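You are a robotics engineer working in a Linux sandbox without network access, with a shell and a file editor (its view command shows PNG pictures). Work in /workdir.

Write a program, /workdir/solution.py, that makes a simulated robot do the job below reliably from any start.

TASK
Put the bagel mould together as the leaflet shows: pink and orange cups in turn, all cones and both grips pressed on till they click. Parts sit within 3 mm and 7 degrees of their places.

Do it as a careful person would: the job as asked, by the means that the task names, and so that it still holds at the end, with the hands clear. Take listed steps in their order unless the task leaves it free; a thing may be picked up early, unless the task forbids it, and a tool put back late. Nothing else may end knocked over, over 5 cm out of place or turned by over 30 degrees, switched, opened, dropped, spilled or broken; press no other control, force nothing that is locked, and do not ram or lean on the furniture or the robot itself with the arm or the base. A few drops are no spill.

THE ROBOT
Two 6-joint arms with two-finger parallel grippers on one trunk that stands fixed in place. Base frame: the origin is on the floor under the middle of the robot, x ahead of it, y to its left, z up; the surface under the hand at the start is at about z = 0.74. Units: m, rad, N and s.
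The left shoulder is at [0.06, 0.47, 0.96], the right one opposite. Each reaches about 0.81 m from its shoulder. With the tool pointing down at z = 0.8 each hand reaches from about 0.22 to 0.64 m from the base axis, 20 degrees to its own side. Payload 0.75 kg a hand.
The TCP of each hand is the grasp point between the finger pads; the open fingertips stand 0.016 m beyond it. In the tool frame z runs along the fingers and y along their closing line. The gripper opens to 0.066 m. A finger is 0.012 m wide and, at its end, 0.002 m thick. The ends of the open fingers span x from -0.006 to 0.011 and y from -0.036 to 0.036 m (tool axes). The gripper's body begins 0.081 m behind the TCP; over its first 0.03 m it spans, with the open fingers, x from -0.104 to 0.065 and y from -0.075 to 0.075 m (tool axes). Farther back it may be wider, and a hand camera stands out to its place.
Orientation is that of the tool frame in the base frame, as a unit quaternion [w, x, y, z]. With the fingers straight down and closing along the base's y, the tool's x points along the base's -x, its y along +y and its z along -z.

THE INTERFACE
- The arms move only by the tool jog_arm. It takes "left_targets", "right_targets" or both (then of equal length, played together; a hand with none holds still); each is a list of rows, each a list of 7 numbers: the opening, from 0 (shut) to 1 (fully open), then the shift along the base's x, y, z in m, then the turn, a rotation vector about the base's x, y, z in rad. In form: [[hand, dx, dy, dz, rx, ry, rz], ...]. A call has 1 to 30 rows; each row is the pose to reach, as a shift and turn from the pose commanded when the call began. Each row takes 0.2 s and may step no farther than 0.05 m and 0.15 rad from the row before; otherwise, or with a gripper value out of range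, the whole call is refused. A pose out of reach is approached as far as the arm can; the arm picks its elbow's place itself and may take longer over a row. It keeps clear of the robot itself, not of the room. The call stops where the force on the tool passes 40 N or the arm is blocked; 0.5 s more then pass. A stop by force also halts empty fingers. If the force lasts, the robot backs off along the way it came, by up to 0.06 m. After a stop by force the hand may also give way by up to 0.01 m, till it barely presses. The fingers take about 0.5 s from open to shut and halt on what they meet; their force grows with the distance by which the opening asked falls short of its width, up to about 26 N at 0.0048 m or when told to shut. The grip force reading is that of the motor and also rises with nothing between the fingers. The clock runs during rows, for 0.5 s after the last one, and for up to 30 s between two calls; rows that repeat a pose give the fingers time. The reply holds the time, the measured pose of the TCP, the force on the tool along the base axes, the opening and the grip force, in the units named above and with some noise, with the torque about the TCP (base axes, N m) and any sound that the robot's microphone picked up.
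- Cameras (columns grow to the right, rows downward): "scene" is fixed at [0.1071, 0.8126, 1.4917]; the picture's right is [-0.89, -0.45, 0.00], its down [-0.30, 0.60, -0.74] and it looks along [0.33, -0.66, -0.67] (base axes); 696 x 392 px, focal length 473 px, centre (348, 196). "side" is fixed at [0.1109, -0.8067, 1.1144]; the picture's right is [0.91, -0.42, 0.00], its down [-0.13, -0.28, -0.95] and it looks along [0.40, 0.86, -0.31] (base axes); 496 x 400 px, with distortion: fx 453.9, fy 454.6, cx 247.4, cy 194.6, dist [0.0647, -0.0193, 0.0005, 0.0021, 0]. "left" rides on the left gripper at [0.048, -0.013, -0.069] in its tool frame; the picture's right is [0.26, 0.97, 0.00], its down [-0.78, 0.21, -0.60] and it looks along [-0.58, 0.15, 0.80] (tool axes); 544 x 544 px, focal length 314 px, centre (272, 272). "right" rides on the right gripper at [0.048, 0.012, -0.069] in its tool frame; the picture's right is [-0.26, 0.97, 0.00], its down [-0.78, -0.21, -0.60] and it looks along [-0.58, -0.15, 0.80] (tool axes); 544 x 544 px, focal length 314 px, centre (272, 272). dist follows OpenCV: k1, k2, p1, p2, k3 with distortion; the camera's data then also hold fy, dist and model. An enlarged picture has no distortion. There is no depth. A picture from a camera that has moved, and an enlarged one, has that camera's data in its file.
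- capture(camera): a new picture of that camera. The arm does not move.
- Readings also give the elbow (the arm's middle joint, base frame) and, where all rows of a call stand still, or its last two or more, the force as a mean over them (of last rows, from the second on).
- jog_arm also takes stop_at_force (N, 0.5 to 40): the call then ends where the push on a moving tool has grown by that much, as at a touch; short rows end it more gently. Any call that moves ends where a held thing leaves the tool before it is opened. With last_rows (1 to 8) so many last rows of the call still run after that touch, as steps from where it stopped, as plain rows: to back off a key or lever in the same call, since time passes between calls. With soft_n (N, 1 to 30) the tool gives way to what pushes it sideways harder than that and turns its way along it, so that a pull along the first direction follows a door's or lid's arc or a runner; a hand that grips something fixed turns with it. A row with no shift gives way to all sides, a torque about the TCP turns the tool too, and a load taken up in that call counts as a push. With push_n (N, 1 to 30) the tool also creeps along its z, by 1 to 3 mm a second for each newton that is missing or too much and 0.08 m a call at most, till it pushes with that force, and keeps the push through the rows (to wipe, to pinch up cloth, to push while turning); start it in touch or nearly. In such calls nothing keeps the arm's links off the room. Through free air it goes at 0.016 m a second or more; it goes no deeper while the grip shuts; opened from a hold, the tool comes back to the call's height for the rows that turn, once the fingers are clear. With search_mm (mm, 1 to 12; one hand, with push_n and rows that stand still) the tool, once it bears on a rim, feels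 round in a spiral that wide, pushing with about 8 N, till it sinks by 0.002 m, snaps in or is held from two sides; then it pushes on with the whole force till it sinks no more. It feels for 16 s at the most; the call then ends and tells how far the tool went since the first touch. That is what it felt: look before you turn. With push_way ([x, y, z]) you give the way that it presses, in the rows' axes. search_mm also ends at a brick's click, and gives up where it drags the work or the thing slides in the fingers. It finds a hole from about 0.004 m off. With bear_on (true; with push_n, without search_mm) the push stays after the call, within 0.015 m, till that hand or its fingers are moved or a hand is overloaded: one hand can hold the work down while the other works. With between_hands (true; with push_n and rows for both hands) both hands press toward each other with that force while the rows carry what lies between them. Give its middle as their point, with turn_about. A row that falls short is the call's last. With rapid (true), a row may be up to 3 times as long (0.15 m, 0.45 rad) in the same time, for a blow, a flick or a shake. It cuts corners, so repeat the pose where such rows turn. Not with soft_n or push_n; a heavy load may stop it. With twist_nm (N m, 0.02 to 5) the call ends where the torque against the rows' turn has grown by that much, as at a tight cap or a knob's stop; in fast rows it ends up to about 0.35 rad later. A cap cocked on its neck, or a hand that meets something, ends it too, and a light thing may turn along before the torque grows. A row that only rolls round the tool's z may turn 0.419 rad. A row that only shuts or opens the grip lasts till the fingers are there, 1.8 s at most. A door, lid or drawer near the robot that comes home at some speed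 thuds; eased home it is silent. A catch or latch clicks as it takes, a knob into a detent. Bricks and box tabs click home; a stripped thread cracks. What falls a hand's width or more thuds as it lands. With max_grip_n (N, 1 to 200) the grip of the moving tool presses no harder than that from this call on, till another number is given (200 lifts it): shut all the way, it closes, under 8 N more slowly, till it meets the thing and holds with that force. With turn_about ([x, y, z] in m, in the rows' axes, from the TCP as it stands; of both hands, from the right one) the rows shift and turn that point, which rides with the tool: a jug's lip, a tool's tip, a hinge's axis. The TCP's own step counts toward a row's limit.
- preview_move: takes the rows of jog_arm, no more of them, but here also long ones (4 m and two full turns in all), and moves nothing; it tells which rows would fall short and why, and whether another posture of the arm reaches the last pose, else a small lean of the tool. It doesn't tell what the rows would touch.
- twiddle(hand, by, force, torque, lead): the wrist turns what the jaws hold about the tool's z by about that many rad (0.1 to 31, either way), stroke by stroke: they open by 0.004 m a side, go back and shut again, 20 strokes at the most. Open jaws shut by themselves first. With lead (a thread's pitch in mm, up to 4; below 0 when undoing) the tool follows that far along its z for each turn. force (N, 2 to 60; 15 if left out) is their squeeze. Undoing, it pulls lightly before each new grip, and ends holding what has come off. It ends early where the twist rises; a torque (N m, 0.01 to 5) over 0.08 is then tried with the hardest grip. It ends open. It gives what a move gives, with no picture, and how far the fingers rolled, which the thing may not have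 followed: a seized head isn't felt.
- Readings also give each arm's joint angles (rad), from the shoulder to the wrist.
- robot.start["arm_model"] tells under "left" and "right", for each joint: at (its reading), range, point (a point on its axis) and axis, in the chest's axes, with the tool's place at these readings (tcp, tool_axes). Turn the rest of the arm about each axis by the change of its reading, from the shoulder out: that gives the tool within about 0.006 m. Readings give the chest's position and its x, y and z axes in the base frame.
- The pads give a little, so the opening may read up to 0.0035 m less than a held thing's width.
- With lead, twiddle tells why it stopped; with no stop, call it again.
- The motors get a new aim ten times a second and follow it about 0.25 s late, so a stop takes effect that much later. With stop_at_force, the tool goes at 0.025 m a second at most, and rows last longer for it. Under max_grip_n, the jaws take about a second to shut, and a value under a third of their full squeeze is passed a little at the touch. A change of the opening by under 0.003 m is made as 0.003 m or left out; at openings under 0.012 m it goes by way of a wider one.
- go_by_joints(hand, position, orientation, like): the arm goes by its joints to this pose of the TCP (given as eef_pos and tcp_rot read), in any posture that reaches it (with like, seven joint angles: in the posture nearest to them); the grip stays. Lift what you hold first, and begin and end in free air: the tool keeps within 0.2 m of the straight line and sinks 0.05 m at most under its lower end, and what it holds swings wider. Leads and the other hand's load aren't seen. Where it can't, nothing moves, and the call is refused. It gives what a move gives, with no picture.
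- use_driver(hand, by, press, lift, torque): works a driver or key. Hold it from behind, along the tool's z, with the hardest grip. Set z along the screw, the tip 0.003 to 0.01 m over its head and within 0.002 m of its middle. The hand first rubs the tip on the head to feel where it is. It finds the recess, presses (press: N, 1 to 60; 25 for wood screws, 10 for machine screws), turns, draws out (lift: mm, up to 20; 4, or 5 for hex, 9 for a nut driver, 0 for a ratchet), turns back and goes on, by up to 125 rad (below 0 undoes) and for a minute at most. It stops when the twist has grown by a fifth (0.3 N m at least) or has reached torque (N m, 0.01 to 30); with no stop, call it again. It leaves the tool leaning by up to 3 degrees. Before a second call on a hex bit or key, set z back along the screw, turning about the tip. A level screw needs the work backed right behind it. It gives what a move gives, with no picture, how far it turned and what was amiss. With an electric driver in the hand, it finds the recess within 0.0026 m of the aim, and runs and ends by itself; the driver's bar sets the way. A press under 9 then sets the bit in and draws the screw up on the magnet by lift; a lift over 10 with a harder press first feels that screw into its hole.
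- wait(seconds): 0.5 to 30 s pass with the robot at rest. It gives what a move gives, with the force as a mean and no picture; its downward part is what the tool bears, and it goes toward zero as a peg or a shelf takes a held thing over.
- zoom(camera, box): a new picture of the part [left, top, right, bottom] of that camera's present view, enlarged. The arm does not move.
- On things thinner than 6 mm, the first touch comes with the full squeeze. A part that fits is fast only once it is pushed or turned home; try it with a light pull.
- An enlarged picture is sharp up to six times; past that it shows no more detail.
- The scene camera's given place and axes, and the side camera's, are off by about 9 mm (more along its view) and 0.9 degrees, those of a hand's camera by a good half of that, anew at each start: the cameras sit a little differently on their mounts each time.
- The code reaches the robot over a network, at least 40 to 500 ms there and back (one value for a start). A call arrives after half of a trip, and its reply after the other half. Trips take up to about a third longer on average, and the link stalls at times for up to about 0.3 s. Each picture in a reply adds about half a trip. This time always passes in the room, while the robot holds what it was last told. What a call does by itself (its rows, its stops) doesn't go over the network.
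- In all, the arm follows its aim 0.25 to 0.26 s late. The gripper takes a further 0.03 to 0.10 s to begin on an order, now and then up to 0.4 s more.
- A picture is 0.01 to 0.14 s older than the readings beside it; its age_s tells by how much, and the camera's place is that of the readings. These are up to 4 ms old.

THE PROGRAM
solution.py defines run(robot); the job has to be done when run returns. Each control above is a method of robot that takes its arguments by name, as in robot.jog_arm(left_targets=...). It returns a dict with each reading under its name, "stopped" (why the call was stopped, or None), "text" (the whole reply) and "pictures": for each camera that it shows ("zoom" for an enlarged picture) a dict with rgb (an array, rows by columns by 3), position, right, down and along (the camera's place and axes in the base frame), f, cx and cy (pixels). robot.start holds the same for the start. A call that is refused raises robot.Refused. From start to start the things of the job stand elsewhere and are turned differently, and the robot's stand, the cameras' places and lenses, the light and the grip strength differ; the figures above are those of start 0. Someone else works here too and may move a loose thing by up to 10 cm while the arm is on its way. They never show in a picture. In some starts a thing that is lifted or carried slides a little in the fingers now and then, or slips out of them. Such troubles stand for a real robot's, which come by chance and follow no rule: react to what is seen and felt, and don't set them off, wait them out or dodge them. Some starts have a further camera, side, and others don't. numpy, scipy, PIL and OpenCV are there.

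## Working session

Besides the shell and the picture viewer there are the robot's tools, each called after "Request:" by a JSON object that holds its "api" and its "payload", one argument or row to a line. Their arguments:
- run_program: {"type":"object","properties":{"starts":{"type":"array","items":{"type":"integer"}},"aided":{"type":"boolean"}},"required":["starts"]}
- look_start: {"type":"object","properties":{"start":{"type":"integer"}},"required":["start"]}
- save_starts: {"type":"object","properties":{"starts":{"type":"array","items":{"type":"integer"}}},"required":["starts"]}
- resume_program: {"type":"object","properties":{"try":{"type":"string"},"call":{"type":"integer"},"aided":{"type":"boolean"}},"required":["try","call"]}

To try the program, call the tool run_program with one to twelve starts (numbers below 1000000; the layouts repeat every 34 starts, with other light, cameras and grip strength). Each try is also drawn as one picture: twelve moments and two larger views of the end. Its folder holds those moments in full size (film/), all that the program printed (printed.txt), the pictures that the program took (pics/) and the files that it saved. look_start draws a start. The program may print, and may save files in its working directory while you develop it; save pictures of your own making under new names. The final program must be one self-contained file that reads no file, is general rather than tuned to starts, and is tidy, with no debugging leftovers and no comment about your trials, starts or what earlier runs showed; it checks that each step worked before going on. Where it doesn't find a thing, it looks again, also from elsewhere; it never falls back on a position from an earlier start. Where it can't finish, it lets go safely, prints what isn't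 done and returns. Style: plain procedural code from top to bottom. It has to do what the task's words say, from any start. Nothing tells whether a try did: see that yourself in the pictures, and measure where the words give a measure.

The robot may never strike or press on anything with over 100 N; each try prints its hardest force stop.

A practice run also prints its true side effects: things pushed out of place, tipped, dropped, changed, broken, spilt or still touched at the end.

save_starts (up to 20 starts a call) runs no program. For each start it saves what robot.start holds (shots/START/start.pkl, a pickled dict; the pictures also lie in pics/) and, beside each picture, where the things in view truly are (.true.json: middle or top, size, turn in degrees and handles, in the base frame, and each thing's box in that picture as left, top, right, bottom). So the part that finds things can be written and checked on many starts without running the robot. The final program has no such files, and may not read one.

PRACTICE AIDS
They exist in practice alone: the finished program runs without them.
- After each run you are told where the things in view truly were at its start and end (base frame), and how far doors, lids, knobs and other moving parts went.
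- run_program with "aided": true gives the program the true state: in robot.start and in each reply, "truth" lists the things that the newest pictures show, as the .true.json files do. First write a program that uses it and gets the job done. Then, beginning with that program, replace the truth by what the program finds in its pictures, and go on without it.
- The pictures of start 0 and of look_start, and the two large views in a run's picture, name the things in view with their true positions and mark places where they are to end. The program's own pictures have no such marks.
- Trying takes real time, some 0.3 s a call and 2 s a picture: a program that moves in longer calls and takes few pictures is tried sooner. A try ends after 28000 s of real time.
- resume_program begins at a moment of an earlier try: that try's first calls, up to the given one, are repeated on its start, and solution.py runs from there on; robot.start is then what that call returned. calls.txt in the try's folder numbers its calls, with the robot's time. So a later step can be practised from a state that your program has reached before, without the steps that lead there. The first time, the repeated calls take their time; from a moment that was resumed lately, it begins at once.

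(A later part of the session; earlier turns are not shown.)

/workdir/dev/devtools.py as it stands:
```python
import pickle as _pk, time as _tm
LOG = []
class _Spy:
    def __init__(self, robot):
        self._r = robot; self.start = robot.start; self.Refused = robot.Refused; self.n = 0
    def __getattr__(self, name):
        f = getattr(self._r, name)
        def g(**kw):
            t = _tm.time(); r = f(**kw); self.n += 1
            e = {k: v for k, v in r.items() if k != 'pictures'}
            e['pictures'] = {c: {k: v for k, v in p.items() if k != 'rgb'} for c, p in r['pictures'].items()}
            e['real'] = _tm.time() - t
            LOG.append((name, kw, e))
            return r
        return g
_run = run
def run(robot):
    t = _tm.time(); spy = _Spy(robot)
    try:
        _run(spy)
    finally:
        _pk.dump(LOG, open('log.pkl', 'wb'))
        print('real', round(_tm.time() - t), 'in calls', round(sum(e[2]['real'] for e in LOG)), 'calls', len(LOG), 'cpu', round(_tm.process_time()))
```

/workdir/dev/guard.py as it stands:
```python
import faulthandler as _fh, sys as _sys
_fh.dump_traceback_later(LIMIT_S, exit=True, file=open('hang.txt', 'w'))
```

```bash
cd /workdir/dev; ls -la; wc -l p*.py notes.py sim.py; cat build.sh; cat p1_arm.py
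```

```text
total 1676
drwxr-xr-x 2 agent agent   4096 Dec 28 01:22 .
drwxr-xr-x 8 agent agent   4096 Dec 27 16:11 ..
-rw-r--r-- 1 agent agent   1364 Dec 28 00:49 a3.py
-rw-r--r-- 1 agent agent   1142 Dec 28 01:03 a4.py
-rw-r--r-- 1 agent agent   1677 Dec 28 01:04 a5.py
-rw-r--r-- 1 agent agent   1002 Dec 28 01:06 a6.py
-rw-r--r-- 1 agent agent    827 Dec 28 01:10 a7.py
-rw-r--r-- 1 agent agent   1646 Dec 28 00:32 an1.py
-rw-r--r-- 1 agent agent   1764 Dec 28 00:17 an2.py
-rw-r--r-- 1 agent agent   2516 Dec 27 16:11 base.py
-rwxr-xr-x 1 agent agent    161 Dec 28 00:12 build.sh
-rw-r--r-- 1 agent agent  85990 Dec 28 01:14 c7.pkl
-rw-r--r-- 1 agent agent   1171 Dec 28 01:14 c7.py
-rw-r--r-- 1 agent agent 385643 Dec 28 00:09 cal.pkl
-rw-r--r-- 1 agent agent 953188 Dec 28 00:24 cal2.pkl
-rw-r--r-- 1 agent agent    908 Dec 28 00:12 devtools.py
-rw-r--r-- 1 agent agent   1161 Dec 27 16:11 e1.py
-rw-r--r-- 1 agent agent   1554 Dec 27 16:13 e2.py
-rw-r--r-- 1 agent agent   1815 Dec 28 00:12 e3.py
-rw-r--r-- 1 agent agent   4657 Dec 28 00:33 e4.py
-rw-r--r-- 1 agent agent   1254 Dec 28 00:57 e5.py
-rw-r--r-- 1 agent agent   1573 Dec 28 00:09 efit.py
-rw-r--r-- 1 agent agent    776 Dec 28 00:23 f0.py
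-rw-r--r-- 1 agent agent   4339 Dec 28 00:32 f1.py
-rw-r--r-- 1 agent agent   2463 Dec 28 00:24 f2.py
-rw-r--r-- 1 agent agent   1335 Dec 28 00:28 f3.py
-rw-r--r-- 1 agent agent    387 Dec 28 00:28 f4.py
-rw-r--r-- 1 agent agent   1576 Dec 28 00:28 f5.py
-rw-r--r-- 1 agent agent   6100 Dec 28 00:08 ffit.py
-rw-r--r-- 1 agent agent    805 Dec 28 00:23 fing.pkl
-rw-r--r-- 1 agent agent   3240 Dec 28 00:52 g1.py
-rw-r--r-- 1 agent agent   1074 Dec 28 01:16 g10.py
-rw-r--r-- 1 agent agent   2869 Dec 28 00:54 g2.py
-rw-r--r-- 1 agent agent   1022 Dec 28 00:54 g3.py
-rw-r--r-- 1 agent agent   2383 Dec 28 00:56 g4.py
-rw-r--r-- 1 agent agent   1510 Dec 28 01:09 g5.py
-rw-r--r-- 1 agent agent    456 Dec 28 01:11 g6.py
-rw-r--r-- 1 agent agent   1943 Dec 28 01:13 g7.py
-rw-r--r-- 1 agent agent    555 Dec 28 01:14 g8.py
-rw-r--r-- 1 agent agent    967 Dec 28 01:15 g9.py
-rw-r--r-- 1 agent agent    113 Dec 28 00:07 guard.py
-rw-r--r-- 1 agent agent   2003 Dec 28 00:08 kin.py
-rw-r--r-- 1 agent agent   1566 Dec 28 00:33 lab.py
-rw-r--r-- 1 agent agent   2491 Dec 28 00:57 mock.py
-rw-r--r-- 1 agent agent    793 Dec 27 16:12 mont.py
-rw-r--r-- 1 agent agent    545 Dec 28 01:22 notes.py
-rw-r--r-- 1 agent agent   6377 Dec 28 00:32 old_p1.py
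-rw-r--r-- 1 agent agent   9492 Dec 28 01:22 p1_arm.py
-rw-r--r-- 1 agent agent  17863 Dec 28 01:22 p2_see.py
-rw-r--r-- 1 agent agent   7963 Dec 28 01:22 p3_find.py
-rw-r--r-- 1 agent agent  15317 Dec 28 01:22 p4_plan.py
-rw-r--r-- 1 agent agent  11382 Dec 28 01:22 p5_job.py
-rw-r--r-- 1 agent agent   8585 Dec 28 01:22 sim.py
-rw-r--r-- 1 agent agent   1176 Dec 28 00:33 t1.py
-rw-r--r-- 1 agent agent    876 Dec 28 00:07 util.py
  241 p1_arm.py
  363 p2_see.py
  155 p3_find.py
  329 p4_plan.py
  274 p5_job.py
   11 notes.py
  108 sim.py
 1481 total
#!/bin/bash
# build.sh LIMIT files...
cd /workdir/dev; L=$1; shift
cat "$@" > ../solution.py; { echo "LIMIT_S=$L"; cat guard.py devtools.py; } >> ../solution.py
"""Puts the bagel mould together as the leaflet shows: pink cups, orange cups, cones, grips.

Both arms are first calibrated with their own cameras against the fingers and the mould's frame.
Every part is then measured close up before it is taken, and again in the fingers before it is set.
"""
import cv2
import numpy as np
from scipy import ndimage
from scipy.spatial.transform import Rotation

TABLE = 0.74
UP = np.array([0.0, 0.0, 1.0])
SIDE = {"left": -1.0, "right": 1.0}
OTHER = {"left": "right", "right": "left"}

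# The arm: link lengths, the joint ranges that are used, and each joint's dead band and stiffness.
UPPER_ARM, ELBOW_OFFSET, FOREARM, HAND = 0.30594, 0.1974, 0.300, 0.1998
JOINT_LOW = np.array([-1.2, -1.0, 0.60, -2.5, 0.25, -2.93])
JOINT_HIGH = np.array([1.9, 1.12, 2.70, 2.5, 2.0, 2.93])
DEAD_BAND = np.array([0.003, 0.020, 0.008, 0.003, 0.0035, 0.003])
STIFFNESS = np.array([200.0, 290.0, 315.0, 60.0, 90.0, 30.0])

# The hand, in its tool frame: the middle of the fingertips and the camera's nominal mount.
FULL_GAP = 0.066
TIP = np.array([0.0027, 0.0, 0.0168])
MOUNT_PLACE = {hand: np.array([0.0477, 0.0126 * s, -0.070]) for hand, s in SIDE.items()}
MOUNT_AXES = {hand: Rotation.from_matrix([[-0.256 * s, -0.7757, -0.5769],
                                          [0.9667, -0.2051 * s, -0.1532 * s],
                                          [0.0, -0.5969, 0.8023]]).as_matrix() for hand, s in SIDE.items()}

link = {}
arms = {}
world = {}


# ---------------------------------------------------------------- geometry

def length(v):
    return np.linalg.norm(v, axis=-1)


def wrap(angle):
    return (angle + np.pi) % (2 * np.pi) - np.pi


def turn(vector):
    return cv2.Rodrigues(np.array(vector, float))[0]


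def turn_of(matrix):
    return Rotation.from_matrix(matrix).as_rotvec()


def about_z(angle):
    c, s = np.cos(angle), np.sin(angle)
    return np.array([[c, -s, 0.0], [s, c, 0.0], [0.0, 0.0, 1.0]])


def about_y(angle):
    c, s = np.cos(angle), np.sin(angle)
    return np.array([[c, 0.0, s], [0.0, 1.0, 0.0], [-s, 0.0, c]])


def bearing(v):
    return np.arctan2(v[1], v[0])


def tool_axes(heading, lean):
    """Closing line level, camera side toward heading; with lean > 0 the fingers point that way too."""
    return about_z(heading + np.pi) @ about_y(np.pi + lean)


def solve(misses, start, guess, spread, softness, rounds=3):
    """Robust least squares; guess and spread are what is known beforehand."""
    x, spread = np.array(start, float), np.array(spread, float)
    for _ in range(rounds):
        miss = misses(x)
        slope = np.array([misses(x + step) - miss for step in np.diag(1e-4 * spread)]) / 1e-4
        weighted = slope / (1 + (miss / softness) ** 2)
        x -= spread * np.linalg.solve(weighted @ slope.T + np.eye(len(x)), weighted @ miss + (x - guess) / spread)
    return x


# ---------------------------------------------------------------- kinematics

def shoulder(hand):
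    return np.array([0.06, -0.47 * SIDE[hand], 0.96])


def forward(hand, q):
    s = SIDE[hand]
    waist = about_z(s * q[0])
    fore = waist @ about_y(q[1] + q[2])
    axes = fore @ about_z(s * q[3]) @ about_y(q[4]) @ about_z(s * q[5])
    elbow = shoulder(hand) + UPPER_ARM * waist @ about_y(q[1] + ELBOW_OFFSET)[:, 2]
    return elbow + FOREARM * fore[:, 2] + HAND * axes[:, 2], axes


def inverse(hand, place, axes):
    """Joint angles with the elbow up and the wrist bent down, or None out of reach."""
    s = SIDE[hand]
    wrist = place - HAND * axes[:, 2] - shoulder(hand)
    reach = np.sqrt(wrist @ wrist)
    if not 0.1 < reach < UPPER_ARM + FOREARM:
        return None
    bend = np.arccos((reach ** 2 - UPPER_ARM ** 2 - FOREARM ** 2) / (2 * UPPER_ARM * FOREARM))
    lift = np.arccos(wrist[2] / reach) - np.arctan2(FOREARM * np.sin(bend), UPPER_ARM + FOREARM * np.cos(bend))
    rest = (about_z(bearing(wrist)) @ about_y(lift + bend)).T @ axes
    return np.array([s * bearing(wrist), lift - ELBOW_OFFSET, bend + ELBOW_OFFSET, s * bearing(rest[:, 2]),
                     np.arccos(max(-1.0, min(1.0, rest[2, 2]))), s * np.arctan2(rest[2, 1], -rest[2, 0])])


def pose_miss(pose, goal):
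    return np.r_[goal[0] - pose[0], turn_of(goal[1] @ pose[1].T)]


def jacobian(hand, q):
    pose = forward(hand, q)
    return np.array([pose_miss(pose, forward(hand, q + step)) for step in 1e-5 * np.eye(6)]).T / 1e-5


def tool_pose(hand, q=None):
    """Where the tool truly is at these readings, by the calibration."""
    arm = arms[hand]
    place, axes = forward(hand, (arm["q"] if q is None else q) + arm["offsets"])
    return place + arm["base"], axes


def joints_for(hand, place, axes, slack=0.0):
    """The readings at which the tool truly has this pose, or None outside the joint ranges."""
    arm = arms[hand]
    q = inverse(hand, place - arm["base"], axes)
    if q is None:
        return None
    q = q - arm["offsets"]
    return q if (q > JOINT_LOW - slack).all() and (q < JOINT_HIGH + slack).all() else None


# ---------------------------------------------------------------- moving

def take_readings(reply):
    for hand, arm in arms.items():
        arm["q"] = np.delete(np.array(reply[hand + "_joint angles"], float), 2)
        arm["gap"] = reply[hand + "_finger_gap"]


def jog(hand, rows, **options):
    rows = [[min(1.0, arms[hand]["opening"] / FULL_GAP)] + [float(v) for v in row] for row in rows]
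    reply = link["robot"].jog_arm(**{hand + "_targets": rows}, **options)
    take_readings(reply)
    link["reply"] = reply
    return reply


def set_gap(hand, gap, **options):
    arms[hand]["opening"] = float(gap)
    jog(hand, [np.zeros(6)], **options)


def commanded(hand, aim):
    """The pose to command so that the joints, sagging under the arm's weight, pull toward aim."""
    upper, fore = UPPER_ARM * np.sin(aim[1] + ELBOW_OFFSET), FOREARM * np.sin(aim[1] + aim[2])
    return forward(hand, aim - np.array([0.0, 0.061 * upper + 0.036 * fore, 0.033 * fore, 0.0, 0.0, 0.0]))


def steps(hand, start, end, pace=1.0):
    """Aims on the straight line in joint space, each a row's length from the last."""
    poses = [commanded(hand, aim) for aim in np.linspace(start, end, 7)]
    moves = np.array([pose_miss(a, b) for a, b in zip(poses, poses[1:])])
    rows = 6 * max(length(moves[:, :3]).max() / 0.044, length(moves[:, 3:]).max() / 0.125)
    return list(np.linspace(start, end, int(rows / pace) + 2)[1:])


def play(hand, aims, **options):
    """Sends aims as rows. False if the arm was stopped."""
    arm = arms[hand]
    for batch in np.array_split(aims, len(aims) // 23 + 1):
        origin = commanded(hand, arm["aim"])
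        if jog(hand, [pose_miss(origin, commanded(hand, aim)) for aim in batch], **options)["stopped"]:
            arm["aim"] = arm["q"]
            return False
        arm["aim"] = batch[-1]
    return True


def drive(hand, waypoints, pace=1.0):
    """Follows straight lines in joint space, leading each joint by its dead band. False if it was stopped."""
    arm = arms[hand]
    here, aims = arm["q"], [arm["aim"]]
    for goal in waypoints:
        lead = np.clip((goal - here) / 0.003, -1, 1) * DEAD_BAND
        lead[1] = np.sign(goal[1] - here[1]) * DEAD_BAND[1] if abs(goal[1] - here[1]) > 3e-4 else 0.0
        if len(aims) == 1 and abs(here + lead - aims[0]).max() > 0.01:
            aims += steps(hand, aims[-1], here + lead)
        aims += steps(hand, aims[-1], goal + lead, pace)
        before, here = here, goal
    if abs(aims[-1] - aims[-2]).max() > 0.03:
        aims.insert(-1, 0.2 * aims[-2] + 0.8 * aims[-1])
    if not play(hand, aims[1:] + aims[-1:]):
        return False
    moved = (arm["q"] - before) * np.sign(lead) > 0.002
    arm["aim"] = arm["q"] + np.where(moved, lead, np.clip(arm["aim"] - arm["q"], -DEAD_BAND, DEAD_BAND))
    return True


def settle(hand, place, axes, within, point=TIP):
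    """Corrects the last millimetres at a point of the tool, without lifting the stiff shoulder for little."""
    arm = arms[hand]
    weight = np.array([1.0, 1.0, 0.3, 0.03, 0.03, 0.03])

    def miss_at(q):
        pose = tool_pose(hand, q)
        return pose_miss((pose[0] + pose[1] @ point, pose[1]), (place + axes @ point, axes)) * weight

    for _ in range(4):
        miss = miss_at(arm["q"])
        note("settle", miss / weight * 1000)
        if length(miss[:3]) < within and length(miss[3:]) < 0.001:
            break
        rows = np.array([miss - miss_at(arm["q"] + step) for step in 1e-5 * np.eye(6)]).T / 1e-5
        damping = np.array([0.02, 0.03, 0.05, 0.02, 0.02, 0.01])
        for _ in range(2):
            step = np.linalg.solve(rows.T @ rows + np.diag(damping ** 2), rows.T @ miss)
            damping[1] = 30.0 if -0.008 < step[1] < 0.001 else damping[1]
        if not drive(hand, [arm["q"] + 0.85 * step]):
            return False
    return length(miss_at(arm["q"])[:3]) < within + 0.002


def reach(hand, poses, pace=0.6):
    """Moves through nearby tool poses."""
    waypoints = [joints_for(hand, *pose, slack=0.12) for pose in poses]
    return not any(q is None for q in waypoints) and drive(hand, waypoints, pace)


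def lean_on(hand, newtons):
    """Adds a push straight down, by asking each joint for its share of the torque."""
    arm = arms[hand]
    place, axes = tool_pose(hand)
    torques = jacobian(hand, arm["q"]).T @ np.r_[-newtons * UP, np.cross(axes @ TIP, -newtons * UP)]
    return play(hand, [arm["aim"] + share * torques / STIFFNESS for share in (0.5, 1.0, 1.0)])
```

```bash
cd /workdir/dev; cat p2_see.py
```

```text
# ---------------------------------------------------------------- shapes

def lathe(*rings):
    angles = np.linspace(0, 2 * np.pi, 40, endpoint=False)
    return np.vstack([np.c_[r * np.cos(angles), r * np.sin(angles), np.full(40, z)] for r, z in rings])


def slab(half_x, half_y, corner, *heights):
    """A rounded rectangle at these heights."""
    return np.vstack([ring + np.sign(ring) * [half_x - corner, half_y - corner, 0.0]
                      for ring in (lathe((corner, z))[1::2] for z in heights)])


# The frame's origin is the middle of the plate's top; a part's is the middle of its underside.
PLATE = 0.016
HOLES = [np.array([0.0836 * i, 0.0418 * j, 0.0]) for i in (-1, 0, 1) for j in (-1, 1)]
HOLE_RADIUS = 0.0295
RIBS = [np.array([0.1476 * i, 0.0, 0.0]) for i in (-1, 1)]
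FLANGE, CUP_HEIGHT, CUP_FLOOR, CONE_HEIGHT, GRIP_HEIGHT = 0.0138, 0.0285, 0.003, 0.035, 0.0142
SOLIDS = {
    "cup": [lathe((0.0321, FLANGE), (0.0324, FLANGE + 0.0013), (0.0321, FLANGE + 0.0026)),
            lathe((0.029, FLANGE), (0.029, CUP_HEIGHT - 0.0008), (0.0284, CUP_HEIGHT)),
            lathe((0.02, 0.0), (0.026, 0.0034), (0.0288, 0.0084), (0.0288, FLANGE))],
    "cone": [lathe((0.0102, 0.0), (0.0107, 0.0006), (0.0079, 0.007)), lathe((0.008, 0.007), (0.0069, 0.018)),
             lathe((0.0069, 0.018), (0.0067, 0.032), (0.0054, 0.034), (0.002, CONE_HEIGHT))],
    "grip": [np.vstack([slab(0.030, 0.010, 0.0028, 0.0, 0.012), slab(0.0274, 0.0074, 0.0028, GRIP_HEIGHT)])],
    "frame": [slab(0.1336, 0.0918, 0.004, 0.0, -PLATE), slab(0.1596, 0.038, 0.004, 0.0, -0.004)]
             + [slab(0.002, 0.022, 0.001, 0.0, 0.01) + rib for rib in RIBS],
}
SHAPE = {"pink": "cup", "orange": "cup", "cone": "cone", "grip": "grip", "frame": "frame"}
COUNT = {"pink": 3, "orange": 3, "cone": 6, "grip": 2}
MIDDLE = {"cup": 0.016, "cone": 0.0155, "grip": 0.007}
LYING = about_y(np.radians(96.5))


def solids(thing):
    return SOLIDS[SHAPE[thing["kind"]]]


def middle(part):
    return part["pose"][0] + MIDDLE[SHAPE[part["kind"]]] * part["pose"][1][:, 2]


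def resting(shape, spot, axes, level=TABLE):
    """The pose in which a part with these axes rests on a level, its middle over the spot."""
    lowest = min((piece @ axes[2]).min() for piece in SOLIDS[shape])
    return np.r_[spot[:2] - MIDDLE[shape] * axes[:2, 2], level - lowest], axes


def frame_lines(pose):
    """The plate's edges as a camera sees them: short lines that have the plate on their left."""
    def facing(lines):
        sight, out = -pose[0] @ pose[1] - lines.mean(1), np.cross(lines[:, 1] - lines[:, 0], UP)
        return (sight * out).sum(1) / length(out) / length(sight)

    circle = lathe((HOLE_RADIUS, 0.0))[::-1]
    holes = np.vstack([np.stack([circle, np.roll(circle, -1, axis=0)], 1) + hole for hole in HOLES])
    holes[facing(holes) > 0, :, 2] = -0.003
    lines = [holes]
    for a, b, count, skirt in (((-0.125, -0.0918), (0.125, -0.0918), 50, True), ((0.1336, -0.085), (0.1336, -0.045), 12, True),
                               ((0.137, -0.0395), (0.154, -0.0354), 7, False), ((0.1597, -0.029), (0.1597, 0.029), 20, False),
                               ((0.154, 0.0354), (0.137, 0.0395), 7, False), ((0.1336, 0.045), (0.1336, 0.085), 12, True)):
        row = np.linspace((*a, 0.0), (*b, 0.0), count + 1)
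        both = np.vstack([np.stack([row[:-1], row[1:]], 1) * sign for sign in (1, -1)])
        lines.append(both[facing(both) < 0.04] if skirt else both)
    return np.vstack(lines)


def finger_lines(gap):
    """The edges that outline both fingertips in the hand's camera."""
    lines = []
    for a, b, count in (((0.0096, 0.0125, -0.024), (0.005, 0.001, 0.0), 12), ((0.005, 0.0, 0.0), (-0.005, 0.0, 0.0), 8),
                        ((-0.005, 0.0, 0.0), (-0.0172, 0.0033, -0.036), 12)):
        row = np.linspace(a, b, count + 3)[1:-1] + TIP + [0.0, gap / 2, 0.0]
        lines += [np.stack([row[:-1], row[1:]], 1), np.stack([row[1:], row[:-1]], 1) * [1, -1, 1]]
    return np.vstack(lines)


def finger_solids(gap):
    corners = np.array([(x, y, z) for z, xs, ys in ((0.0, (-0.005, 0.005), (0.0, 0.002)),
                                                    (-0.06, (-0.026, 0.017), (0.005, 0.031)),
                                                    (-0.085, (-0.034, 0.02), (0.007, 0.031))) for x in xs for y in ys])
    return [(corners + TIP + [0.0, gap / 2, 0.0]) * [1, s, 1] for s in (1, -1)]


# ---------------------------------------------------------------- pictures

def take_view(hand):
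    return as_view(hand, link["robot"].capture(camera=hand)["pictures"][hand])


def as_view(hand, picture):
    """A picture with the joint readings at its moment, as the camera's given pose tells them."""
    arm = arms[hand]
    axes = Rotation.from_matrix(np.array([picture[k] for k in ("right", "down", "along")]).T).as_matrix() @ MOUNT_AXES[hand].T
    weight = np.repeat([4.0, 1.0], 3)
    miss = pose_miss(forward(hand, arm["q"]), (np.array(picture["position"]) - axes @ MOUNT_PLACE[hand], axes)) * weight
    rows = jacobian(hand, arm["q"]) * weight[:, None]
    q = arm["q"] + np.linalg.solve(rows.T @ rows + 0.3 * np.eye(6), rows.T @ miss)
    link["views"] = link.get("views", 0) + 1
    return {"hand": hand, "q": q, "gap": arm["gap"], "rgb": np.array(picture["rgb"]), "f": picture["f"],
            "centre": np.array([picture["cx"], picture["cy"]]) - 0.5, "number": link["views"], "features": {}}


def camera_pose(view):
    arm = arms[view["hand"]]
    place, axes = tool_pose(view["hand"], view["q"])
    return place + axes @ arm["camera"][0], axes @ arm["camera"][1]


def seen_from(camera, pose):
    """A pose in the axes of another."""
    return (pose[0] - camera[0]) @ camera[1], camera[1].T @ pose[1]


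def carried(carrier, pose):
    """The reverse of seen_from."""
    return carrier[0] + carrier[1] @ pose[0], carrier[1] @ pose[1]


def pixels(view, pose, points):
    """Where points of a thing show whose pose is given in the camera's axes."""
    local = points @ pose[1].T + pose[0]
    return view["centre"] + view["f"] * local[..., :2] / np.maximum(local[..., 2:], 0.004)


def base_pixels(view, points):
    return pixels(view, seen_from(camera_pose(view), (np.zeros(3), np.eye(3))), points)


def on_level(view, spots, height):
    """The points at this height that show at these pixels."""
    place, axes = camera_pose(view)
    rays = np.c_[(np.reshape(spots, (-1, 2)) - view["centre"]) / view["f"], np.ones(np.size(spots) // 2)] @ axes.T
    return place + rays * (height - place[2]) / np.minimum(rays[:, 2:], -0.02)


def paint(mask, view, pose, pieces, margin):
    for piece in pieces:
        if (piece @ pose[1][2] + pose[0][2]).max() > 0.004:
            hull = cv2.convexHull(np.round(pixels(view, pose, piece)).astype(np.int32))
            cv2.fillConvexPoly(mask, hull, 1)
            cv2.polylines(mask, [hull], True, 1, 2 * margin)
    return mask


def finger_mask(view, margin=4):
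    pose = seen_from(arms[view["hand"]]["camera"], (np.zeros(3), np.eye(3)))
    return paint(np.zeros(view["rgb"].shape[:2], np.uint8), view, pose, finger_solids(view["gap"]), margin)


def things_mask(view, things, margin=4):
    """The fingers and these things, as they should show."""
    mask, camera = finger_mask(view), camera_pose(view)
    for thing in things:
        paint(mask, view, seen_from(camera, thing["pose"]), solids(thing), margin)
    return mask


def feature(view, name):
    if name not in view["features"]:
        view["features"][name] = highlight(view["rgb"], name)
    return view["features"][name]


def highlight(rgb, name):
    """A picture in which the named thing or tint is brighter than what lies around it."""
    rgb = cv2.GaussianBlur(rgb.astype(np.float32), (0, 0), 0.8)
    r, g, b = cv2.split(rgb)
    total = r + g + b + 30
    if name == "frame":
        return np.log(r + b + 20) * 1.5
    if name == "cone":
        return np.log(np.maximum(np.minimum(g, b) - 0.7 * abs(r - g), 0) + 40) * 2
    if name in ("cup", "grip"):
        return (r - g if name == "cup" else (g + b) / 2 - r) / 40
    if name in ("red", "teal"):
        return (r - g if name == "red" else (g + b) / 2 - r) / total
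    dark = np.median(rgb[total < np.percentile(total, 8)], axis=0) + 0.1
    tint = length(rgb - (total[..., None] - 30) * dark / dark.sum()) / (total + 30)
    return -np.minimum(tint / 0.03 + np.maximum(total - 360, 0) / 150, 1.3)


def sample(image, spots, outside=0.0):
    flat = cv2.remap(image, spots.reshape(len(spots), -1, 2).astype(np.float32), None, cv2.INTER_LINEAR, borderValue=outside)
    return flat.reshape(spots.shape[:-1] + image.shape[2:])


# ---------------------------------------------------------------- fitting outlines

def silhouette(view, pose, pieces):
    """The outline of a union of convex pieces, as short lines."""
    spots = [pixels(view, pose, piece).astype(np.float32) for piece in pieces]
    hulls = [cv2.convexHull(spot, clockwise=True, returnPoints=False).ravel() for spot in spots]
    lines = []
    for i, (piece, spot, hull) in enumerate(zip(pieces, spots, hulls)):
        loop = np.r_[hull, hull[0]]
        run = np.r_[0.0, np.cumsum(length(np.diff(spot[loop], axis=0)))]
        marks = np.linspace(0.0, run[-1], int(np.clip(run[-1] / 4, 24, 120)))
        row = np.array([np.interp(marks, run, column) for column in piece[loop].T]).T
        outer = [all(cv2.pointPolygonTest(spots[j][hulls[j]], (float(u), float(v)), True) < 0.2 for j in range(len(pieces)) if j != i)
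                 for u, v in pixels(view, pose, (row[1:] + row[:-1]) / 2)]
        lines.append(np.stack([row[:-1], row[1:]], 1)[outer])
    return np.vstack(lines)


def line_normals(view, pose, lines):
    ends = pixels(view, pose, lines)
    along = ends[:, 1] - ends[:, 0]
    return ends.mean(1), along[:, ::-1] * [-1, 1] / (length(along)[:, None] + 1e-9)


def match_edges(view, image, hidden, pose, lines, span):
    """For each line in sight, the steepest fall of the image across it."""
    spots, normals = line_normals(view, pose, lines)
    sight = sample(hidden.astype(np.float32), spots, 1.0) == 0
    sight &= (spots > 3).all(1) & (spots < np.array(hidden.shape[::-1]) - 4).all(1)
    if not sight.any():
        return None
    spots, normals = spots[sight], normals[sight]
    offsets = np.arange(-span - 2, span + 2.1, 0.5)
    across = spots[:, None] + normals[:, None] * offsets[:, None]
    fall = -ndimage.gaussian_filter1d(sample(image, np.clip(across, 0, np.array(hidden.shape[::-1]) - 1)), 1.3, axis=1, order=1)
    best, each = fall[:, 4:-4].argmax(1) + 4, np.arange(len(spots))
    a, b, c = fall[each, best - 1], fall[each, best], fall[each, best + 1]
    shift = offsets[best] + 0.5 * np.clip((a - c) / np.minimum(2 * (a - 2 * b + c), -1e-9), -1, 1)
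    edges = spots + normals * shift[:, None]
    clear = (b > 0.02) & (sample(hidden.astype(np.float32), edges, 1.0) == 0)
    return {"points": lines[sight].mean(1)[clear], "edges": edges[clear], "normals": normals[clear],
            "sought": len(spots), "sight": sight.mean()}


def edge_misses(view, pose, match):
    return ((pixels(view, pose, match["points"]) - match["edges"]) * match["normals"]).sum(1)


def fit_outline(view, image, hidden, outline, pose_of, guess, spread, spans, start=None):
    """Fits a pose to the image's edges. The outline is either lines or a list of convex pieces."""
    x = np.array(guess if start is None else start, float)
    for span in spans:
        lines = silhouette(view, pose_of(x), outline) if isinstance(outline, list) else outline
        match = match_edges(view, image, hidden, pose_of(x), lines, span)
        if match is None or len(match["points"]) < 8:
            return {"x": x, "share": 0.0, "sight": 0.0, "count": 0}
        noise = max(1.5, span / 3)
        x = solve(lambda y: edge_misses(view, pose_of(y), match) / noise, x, guess, spread, max(0.5, span / 5) / noise)
    count = np.exp(-(edge_misses(view, pose_of(x), match) / 1.2) ** 2).sum()
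    return {"x": x, "share": count / match["sought"], "sight": match["sight"], "count": count}


def nudged(pose, x):
    return pose[0] + x[:3], turn(x[3:]) @ pose[1]


# ---------------------------------------------------------------- the table from above

CELL = 0.002
GRID = np.stack(np.meshgrid(np.arange(0.1, 1.1, CELL), np.arange(-0.9, 0.9, CELL), [0.0]), -1)[:, :, 0]


def cell_of(points):
    return (points[..., :2] - GRID[0, 0, :2]) / CELL


def from_above(view, image, height, margin=4):
    """The image on the level grid; zero where it shows nothing."""
    return sample(np.where(finger_mask(view, margin), 0, image).astype(np.float32), base_pixels(view, GRID + height * UP))


def table_colour(view):
    """The usual colour of the table in this picture."""
    spots = np.mgrid[4:view["rgb"].shape[0]:8, 4:view["rgb"].shape[1]:8].reshape(2, -1)
    places = on_level(view, spots[::-1].T, TABLE)
    colours = view["rgb"][tuple(spots)].astype(float)
    green = colours[:, 1] / (colours.sum(1) + 30)
    usable = (finger_mask(view, 20)[tuple(spots)] == 0) & (colours[:, 1] < 1.5 * colours[:, 0])
    weight = usable * (0.01 + (abs(places[:, 0] - 0.5) < 0.25) * (abs(places[:, 1]) < 0.65))
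    order = np.argsort(green)
    rank = np.cumsum(weight[order]) / weight.sum()
    return np.median(colours[order][(rank > 0.6) & (rank < 0.95) & usable[order]], axis=0)


def over_table(view, name):
    """By how much each pixel exceeds the table in a feature."""
    return feature(view, name) - highlight(table_colour(view)[None, None], name)[0, 0]


def frame_stencil(yaw):
    grid = np.stack(np.meshgrid(*[np.arange(-48, 49) * 2 * CELL] * 2, [0.0]), -1)[:, :, 0] @ about_z(yaw)
    x, y = abs(grid[..., 0]), abs(grid[..., 1])
    plate = ((x < 0.134) & (y < 0.092)) | ((x < 0.16) & (y < 0.036))
    holes = np.any([length(grid - hole) < HOLE_RADIUS for hole in HOLES], axis=0)
    return (np.where(plate & ~holes, 1.0, np.where(holes, -1.2, -0.6)) * ((x < 0.17) & (y < 0.115))).astype(np.float32)


def spot_frame(view):
    """The frame's pose in the camera's axes, sought all over a picture; None if it does not show."""
    bright = np.where(feature(view, "red") > 0.055, -1.0, np.clip((over_table(view, "frame") - 0.4) * 5, -1, 1))
    plan = from_above(view, bright, TABLE + PLATE, 20)[::2, ::2].copy()
    finds = [(cv2.minMaxLoc(cv2.matchTemplate(plan, frame_stencil(yaw), cv2.TM_CCORR)), yaw) for yaw in np.radians(np.arange(0, 180, 4))]
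    for _ in range(2):
        (_, _, _, (column, row)), yaw = max(finds, key=lambda find: find[0][1])
        sighted = sight_frame(view, (GRID[2 * (row + 48), 2 * (column + 48)] + (TABLE + PLATE) * UP, about_z(yaw)), 0.55)
        if sighted is not None:
            return sighted
        finds = [find for find in finds if abs(np.sin(find[1] - yaw)) > 0.5]
    return None


def sight_frame(view, pose, sight):
    """The frame's pose in the camera's axes, by its outline alone; None if it does not fit."""
    rough = seen_from(camera_pose(view), pose)
    fit = fit_outline(view, feature(view, "frame"), finger_mask(view, 8), frame_lines(rough), lambda x: nudged(rough, x),
                      np.zeros(6), [0.03, 0.03, 0.03, 0.1, 0.1, 0.1], (20, 14, 9, 6, 4, 3, 2))
    return nudged(rough, fit["x"]) if fit["share"] > 0.72 and fit["sight"] > sight else None


def level_pose(pose):
    """A frame pose laid flat on the table."""
    return np.r_[pose[0][:2], TABLE + PLATE], about_z(bearing(pose[1][:, 0]))


# ---------------------------------------------------------------- calibration

def calibrate_camera(views):
    """Finds how the camera sits on the hand from where the fingertips show."""
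    hand = views[0]["hand"]
    mount, tool = (MOUNT_PLACE[hand], MOUNT_AXES[hand]), (np.zeros(3), np.eye(3))
    images, lines = [feature(view, "fingers") for view in views], finger_lines(views[0]["gap"])
    normals = line_normals(views[0], seen_from(mount, tool), lines)[1]
    shifts = np.stack(np.meshgrid(*[np.arange(-0.015, 0.0151, 0.0015)] * 3), -1).reshape(-1, 3)
    spots = pixels(views[0], seen_from(mount, tool), lines.mean(1) - shifts[:, None])
    image = np.mean(images, axis=0)
    contrast = (sample(image, spots - 4 * normals) - sample(image, spots + 4 * normals)).mean(1)
    fit = fit_outline(views[0], image, np.zeros(image.shape), lines, lambda x: seen_from(nudged(mount, x), tool), np.zeros(6),
                      [0.01, 0.01, 0.01, 0.012, 0.012, 0.012], (8, 5, 3, 2), np.r_[shifts[contrast.argmax()], 0, 0, 0])
    arms[hand]["mount"], arms[hand]["camera"] = nudged(mount, fit["x"]), nudged(mount, fit["x"])
    return fit["share"]


def calibrate_arms(sightings):
    """Fits each arm's joint offsets, and the frame's pose, to (view, frame in camera) pairs. Returns the worst miss."""
    place, axes = world["frame"]["pose"]

    def misses(x):
        world["frame"]["pose"] = nudged((place, axes), np.r_[x[:2], 0, 0, 0, x[2]])
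        for arm, y in zip(arms.values(), x[3:].reshape(2, 15)):
            arm["offsets"], arm["base"], arm["camera"] = y[:6], y[6:9], nudged(arm["mount"], y[9:])
        rows = []
        for view, sighted in sightings:
            camera = camera_pose(view)
            expected = seen_from(camera, world["frame"]["pose"])
            if expected[1][:, 0] @ sighted[1][:, 0] < 0:
                expected = expected[0], expected[1] @ about_z(np.pi)
            rows.append(pose_miss(expected, sighted) / np.repeat([0.0004 + 0.001 * sighted[0][2], 0.005], 3))
        return np.concatenate(rows)

    spread = np.r_[0.1, 0.1, 0.3, np.tile([0.02, 0.012, 0.012, 0.06, 0.06, 0.06] + [0.003] * 3 + [0.0004] * 3 + [0.006] * 3, 2)]
    guess = np.r_[0, 0, 0, np.tile(np.r_[np.zeros(8), 0.003, np.zeros(6)], 2)]
    x = solve(misses, solve(misses, guess, guess, spread, 1000.0), guess, spread, 2.5)
    return abs(misses(x)).reshape(-1, 6).max(1)
```

```bash
cd /workdir/dev; cat p3_find.py
```

```text
# ---------------------------------------------------------------- finding things

def largest_patch(mask, radius):
    _, labels, stats, _ = cv2.connectedComponentsWithStats(cv2.morphologyEx(mask.astype(np.uint8), cv2.MORPH_OPEN, disc(radius)))
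    return (labels == 1 + stats[1:, cv2.CC_STAT_AREA].argmax()).astype(np.uint8) if len(stats) > 1 else labels.astype(np.uint8)


def map_room(views):
    """Maps the table's top, and the leaflet as a steep slope that begins at its foot."""
    bare, bright = np.zeros((2,) + GRID.shape[:2])
    for view in views:
        light, (r, g, b) = over_table(view, "frame"), table_colour(view)
        rgb = cv2.blur(view["rgb"].astype(np.float32), (5, 5))
        green = (2 * rgb[..., 1] - rgb[..., 0] - rgb[..., 2]) / (rgb.sum(2) + 30) > 0.5 * (2 * g - r - b) / (r + g + b + 30)
        bare += from_above(view, np.where(green & (abs(light) < 0.6), 1.0, -0.5), TABLE, 12)
        white = (light > 0.6) & (feature(view, "red") < 0.067) & (things_mask(view, [world["frame"]], 8) == 0)
        bright += from_above(view, np.where(white, 1.0, -0.5), TABLE, 12)
    top = largest_patch(bare > 0, 0.012)
    world["table"] = cv2.fillConvexPoly(top, cv2.convexHull(cv2.findNonZero(top)), 1)
    leaflet = largest_patch((bright > 0) & (GRID[..., 0] > 0.55) & (world["table"] > 0), 0.012)
    depth = np.cumsum(np.maximum.accumulate(leaflet, axis=1), axis=1) * CELL
    world["room"] = cv2.dilate((TABLE + np.minimum(3.0 * depth, 0.3)).astype(np.float32), disc(0.012))


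def placed_parts():
    return [seat["part"] for seat in world["seats"] if seat["part"] is not None]


def part_mask(view, shape):
    red = feature(view, "red") > 0.067
    if shape == "cone":
        others = things_mask(view, [world["frame"]] + placed_parts(), 5) | cv2.dilate(red.astype(np.uint8), np.ones((5, 5)))
        return (over_table(view, shape) > 0.6) & (others == 0)
    return red if shape == "cup" else feature(view, "teal") > 0.17


def blobs(view, mask, shape):
    """The middle and the bearing of each patch on the table that is about as large as such a part."""
    shrink, least, most = {"cup": (0.014, 4e-4, 4e-3), "cone": (0.002, 1e-4, 1.2e-3), "grip": (0.004, 3e-4, 2.5e-3)}[shape]
    plan = (from_above(view, mask, TABLE + 0.012, 2) > 0.5).astype(np.uint8)
    plan = cv2.erode(cv2.morphologyEx(plan, cv2.MORPH_CLOSE, disc(shrink / 3)), disc(shrink))
    _, labels, stats, _ = cv2.connectedComponentsWithStats(plan)
    for label in np.flatnonzero((stats[:, cv2.CC_STAT_AREA] * CELL ** 2 > least) & (stats[:, cv2.CC_STAT_AREA] * CELL ** 2 < most)):
        points = GRID[labels == label]
        spot = points.mean(0)
        if height_under(world["table"], spot) and height_under(world["room"], spot) < TABLE + 0.05:
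            yield spot, bearing(np.linalg.eigh(np.cov(points[:, :2].T))[1][:, 1])


def spans_for(view, pose, slack):
    """Search widths in pixels, from this many metres down to the finest."""
    return np.round(np.geomspace(np.clip(slack * view["f"] / pose[0][2], 3, 30), 2, 5))


def fit_part(view, shape, pose, spread, slack, hidden, axes=np.eye(3)):
    """Fits a part's outline near a pose; spread tells how far it may be off, along and about the axes."""
    camera, pivot = camera_pose(view), MIDDLE[shape] * pose[1][:, 2]

    def moved(x):
        turned = turn(axes @ x[3:])
        return pose[0] + axes @ x[:3] + pivot - turned @ pivot, turned @ pose[1]

    fit = fit_outline(view, feature(view, shape), hidden, SOLIDS[shape], lambda x: seen_from(camera, moved(x)),
                      np.zeros(6), spread, spans_for(view, seen_from(camera, pose), slack))
    return dict(fit, pose=moved(fit["x"]))


def find_parts(view, shape, mask):
    """The parts of one shape that lie or stand on the table in this picture."""
    hidden, found = finger_mask(view), []
    for spot, yaw in blobs(view, mask, shape):
        if any(length(spot[:2] - middle(part)[:2]) < 0.025 for part in placed_parts()):
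            continue
        attitudes = [about_z(yaw)] + ([about_z(yaw) @ LYING, about_z(yaw + np.pi) @ LYING] if shape == "cone" else [])
        fit = max((fit_part(view, shape, resting(shape, spot, axes), [0.006, 0.006, 0.002, 1e-4, 1e-4, 0.3], 0.005, hidden)
                   for axes in attitudes), key=lambda fit: fit["share"])
        if fit["share"] > 0.5 and fit["sight"] > 0.55:
            part = {"kind": shape, "pose": fit["pose"], "view": view["number"],
                    "merit": fit["share"] * fit["sight"] - 0.6 * length(spot + TABLE * UP - camera_pose(view)[0])}
            if shape == "cup":
                _, g, b = np.median(sample(view["rgb"], base_pixels(view, lathe((0.02, 0.02)) + fit["pose"][0])[None])[0], axis=0)
                part["kind"] = "pink" if b > 0.85 * g else "orange"
            found.append(part)
    return found


def forget(part):
    world["parts"] = [other for other in world["parts"] if other is not part]


def note_parts(view, wanted=None):
    """Brings the list of loose parts up to date with a picture; the wanted one always takes the new pose."""
    hidden = things_mask(view, [world["frame"]] + placed_parts(), 10).astype(np.float32)
    for shape in MIDDLE:
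        mask = part_mask(view, shape)
        for part in [part for part in world["parts"] if SHAPE[part["kind"]] == shape]:
            spots = base_pixels(view, middle(part) + lathe((0.003, 0.0), (0.008, 0.0)))
            if not sample(hidden, spots, 1.0).any() and not sample(mask.astype(np.float32), spots).any():
                forget(part)
        for new in find_parts(view, shape, mask):
            old = next((part for part in world["parts"] if SHAPE[part["kind"]] == shape
                        and length(middle(part)[:2] - middle(new)[:2]) < (0.02 if shape == "cone" else 0.03)), None)
            if old is None:
                world["parts"].append(new)
            elif old is wanted or new["merit"] > old["merit"]:
                old.update(new)


def seat_pose(seat):
    return carried(world["frame"]["pose"], (seat["place"], seat["axes"]))


def shift_frame(pose):
    """Notes a new pose of the frame; what sits in it goes along."""
    for part in placed_parts():
        part["pose"] = carried(pose, seen_from(world["frame"]["pose"], part["pose"]))
    world["frame"]["pose"] = pose


def in_hand(view):
    """The held part, as a list of none or one."""
    arm = arms[view["hand"]]
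    return [] if arm["held"] is None else [dict(arm["held"], pose=carried(tool_pose(view["hand"], view["q"]), arm["hold"]))]


def track_frame(view, pivot):
    """Refits the frame's pose close up, as it shows around the pivot. False if it is not there."""
    camera, (place, axes) = camera_pose(view), level_pose(world["frame"]["pose"])
    hidden = things_mask(view, world["parts"] + placed_parts() + in_hand(view), 6)

    def moved(x):
        return pivot + x[:3] + turn(x[3:]) @ (place - pivot), turn(x[3:]) @ axes

    lines = frame_lines(seen_from(camera, (place, axes)))
    lines = lines[length(lines[:, 0] @ axes.T + place - pivot) < 0.16]
    fit = fit_outline(view, feature(view, "frame"), hidden, lines, lambda x: seen_from(camera, moved(x)), np.zeros(6),
                      [0.005, 0.005, 0.002, 0.005, 0.005, 0.03], (18, 11, 6, 4, 3, 2))
    note("frame", fit["x"] * 1000, fit["share"], fit["count"])
    if fit["share"] < 0.45 or fit["count"] < 20:
        return False
    shift_frame(moved(fit["x"]))
    return True


def track_hold(view):
    """Refits how the held part sits in the fingers. False if it does not show there."""
    arm, tool, part = arms[view["hand"]], tool_pose(view["hand"], view["q"]), in_hand(view)[0]
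    fit = fit_part(view, SHAPE[part["kind"]], part["pose"], [0.003, 0.0005, 0.002, 0.01, 0.06, 0.01], 0.005, finger_mask(view, 3), tool[1])
    note("hold", fit["x"] * 1000, fit["share"], fit["sight"])
    if fit["share"] < 0.4:
        return False
    arm["hold"] = seen_from(tool, fit["pose"])
    return True
```

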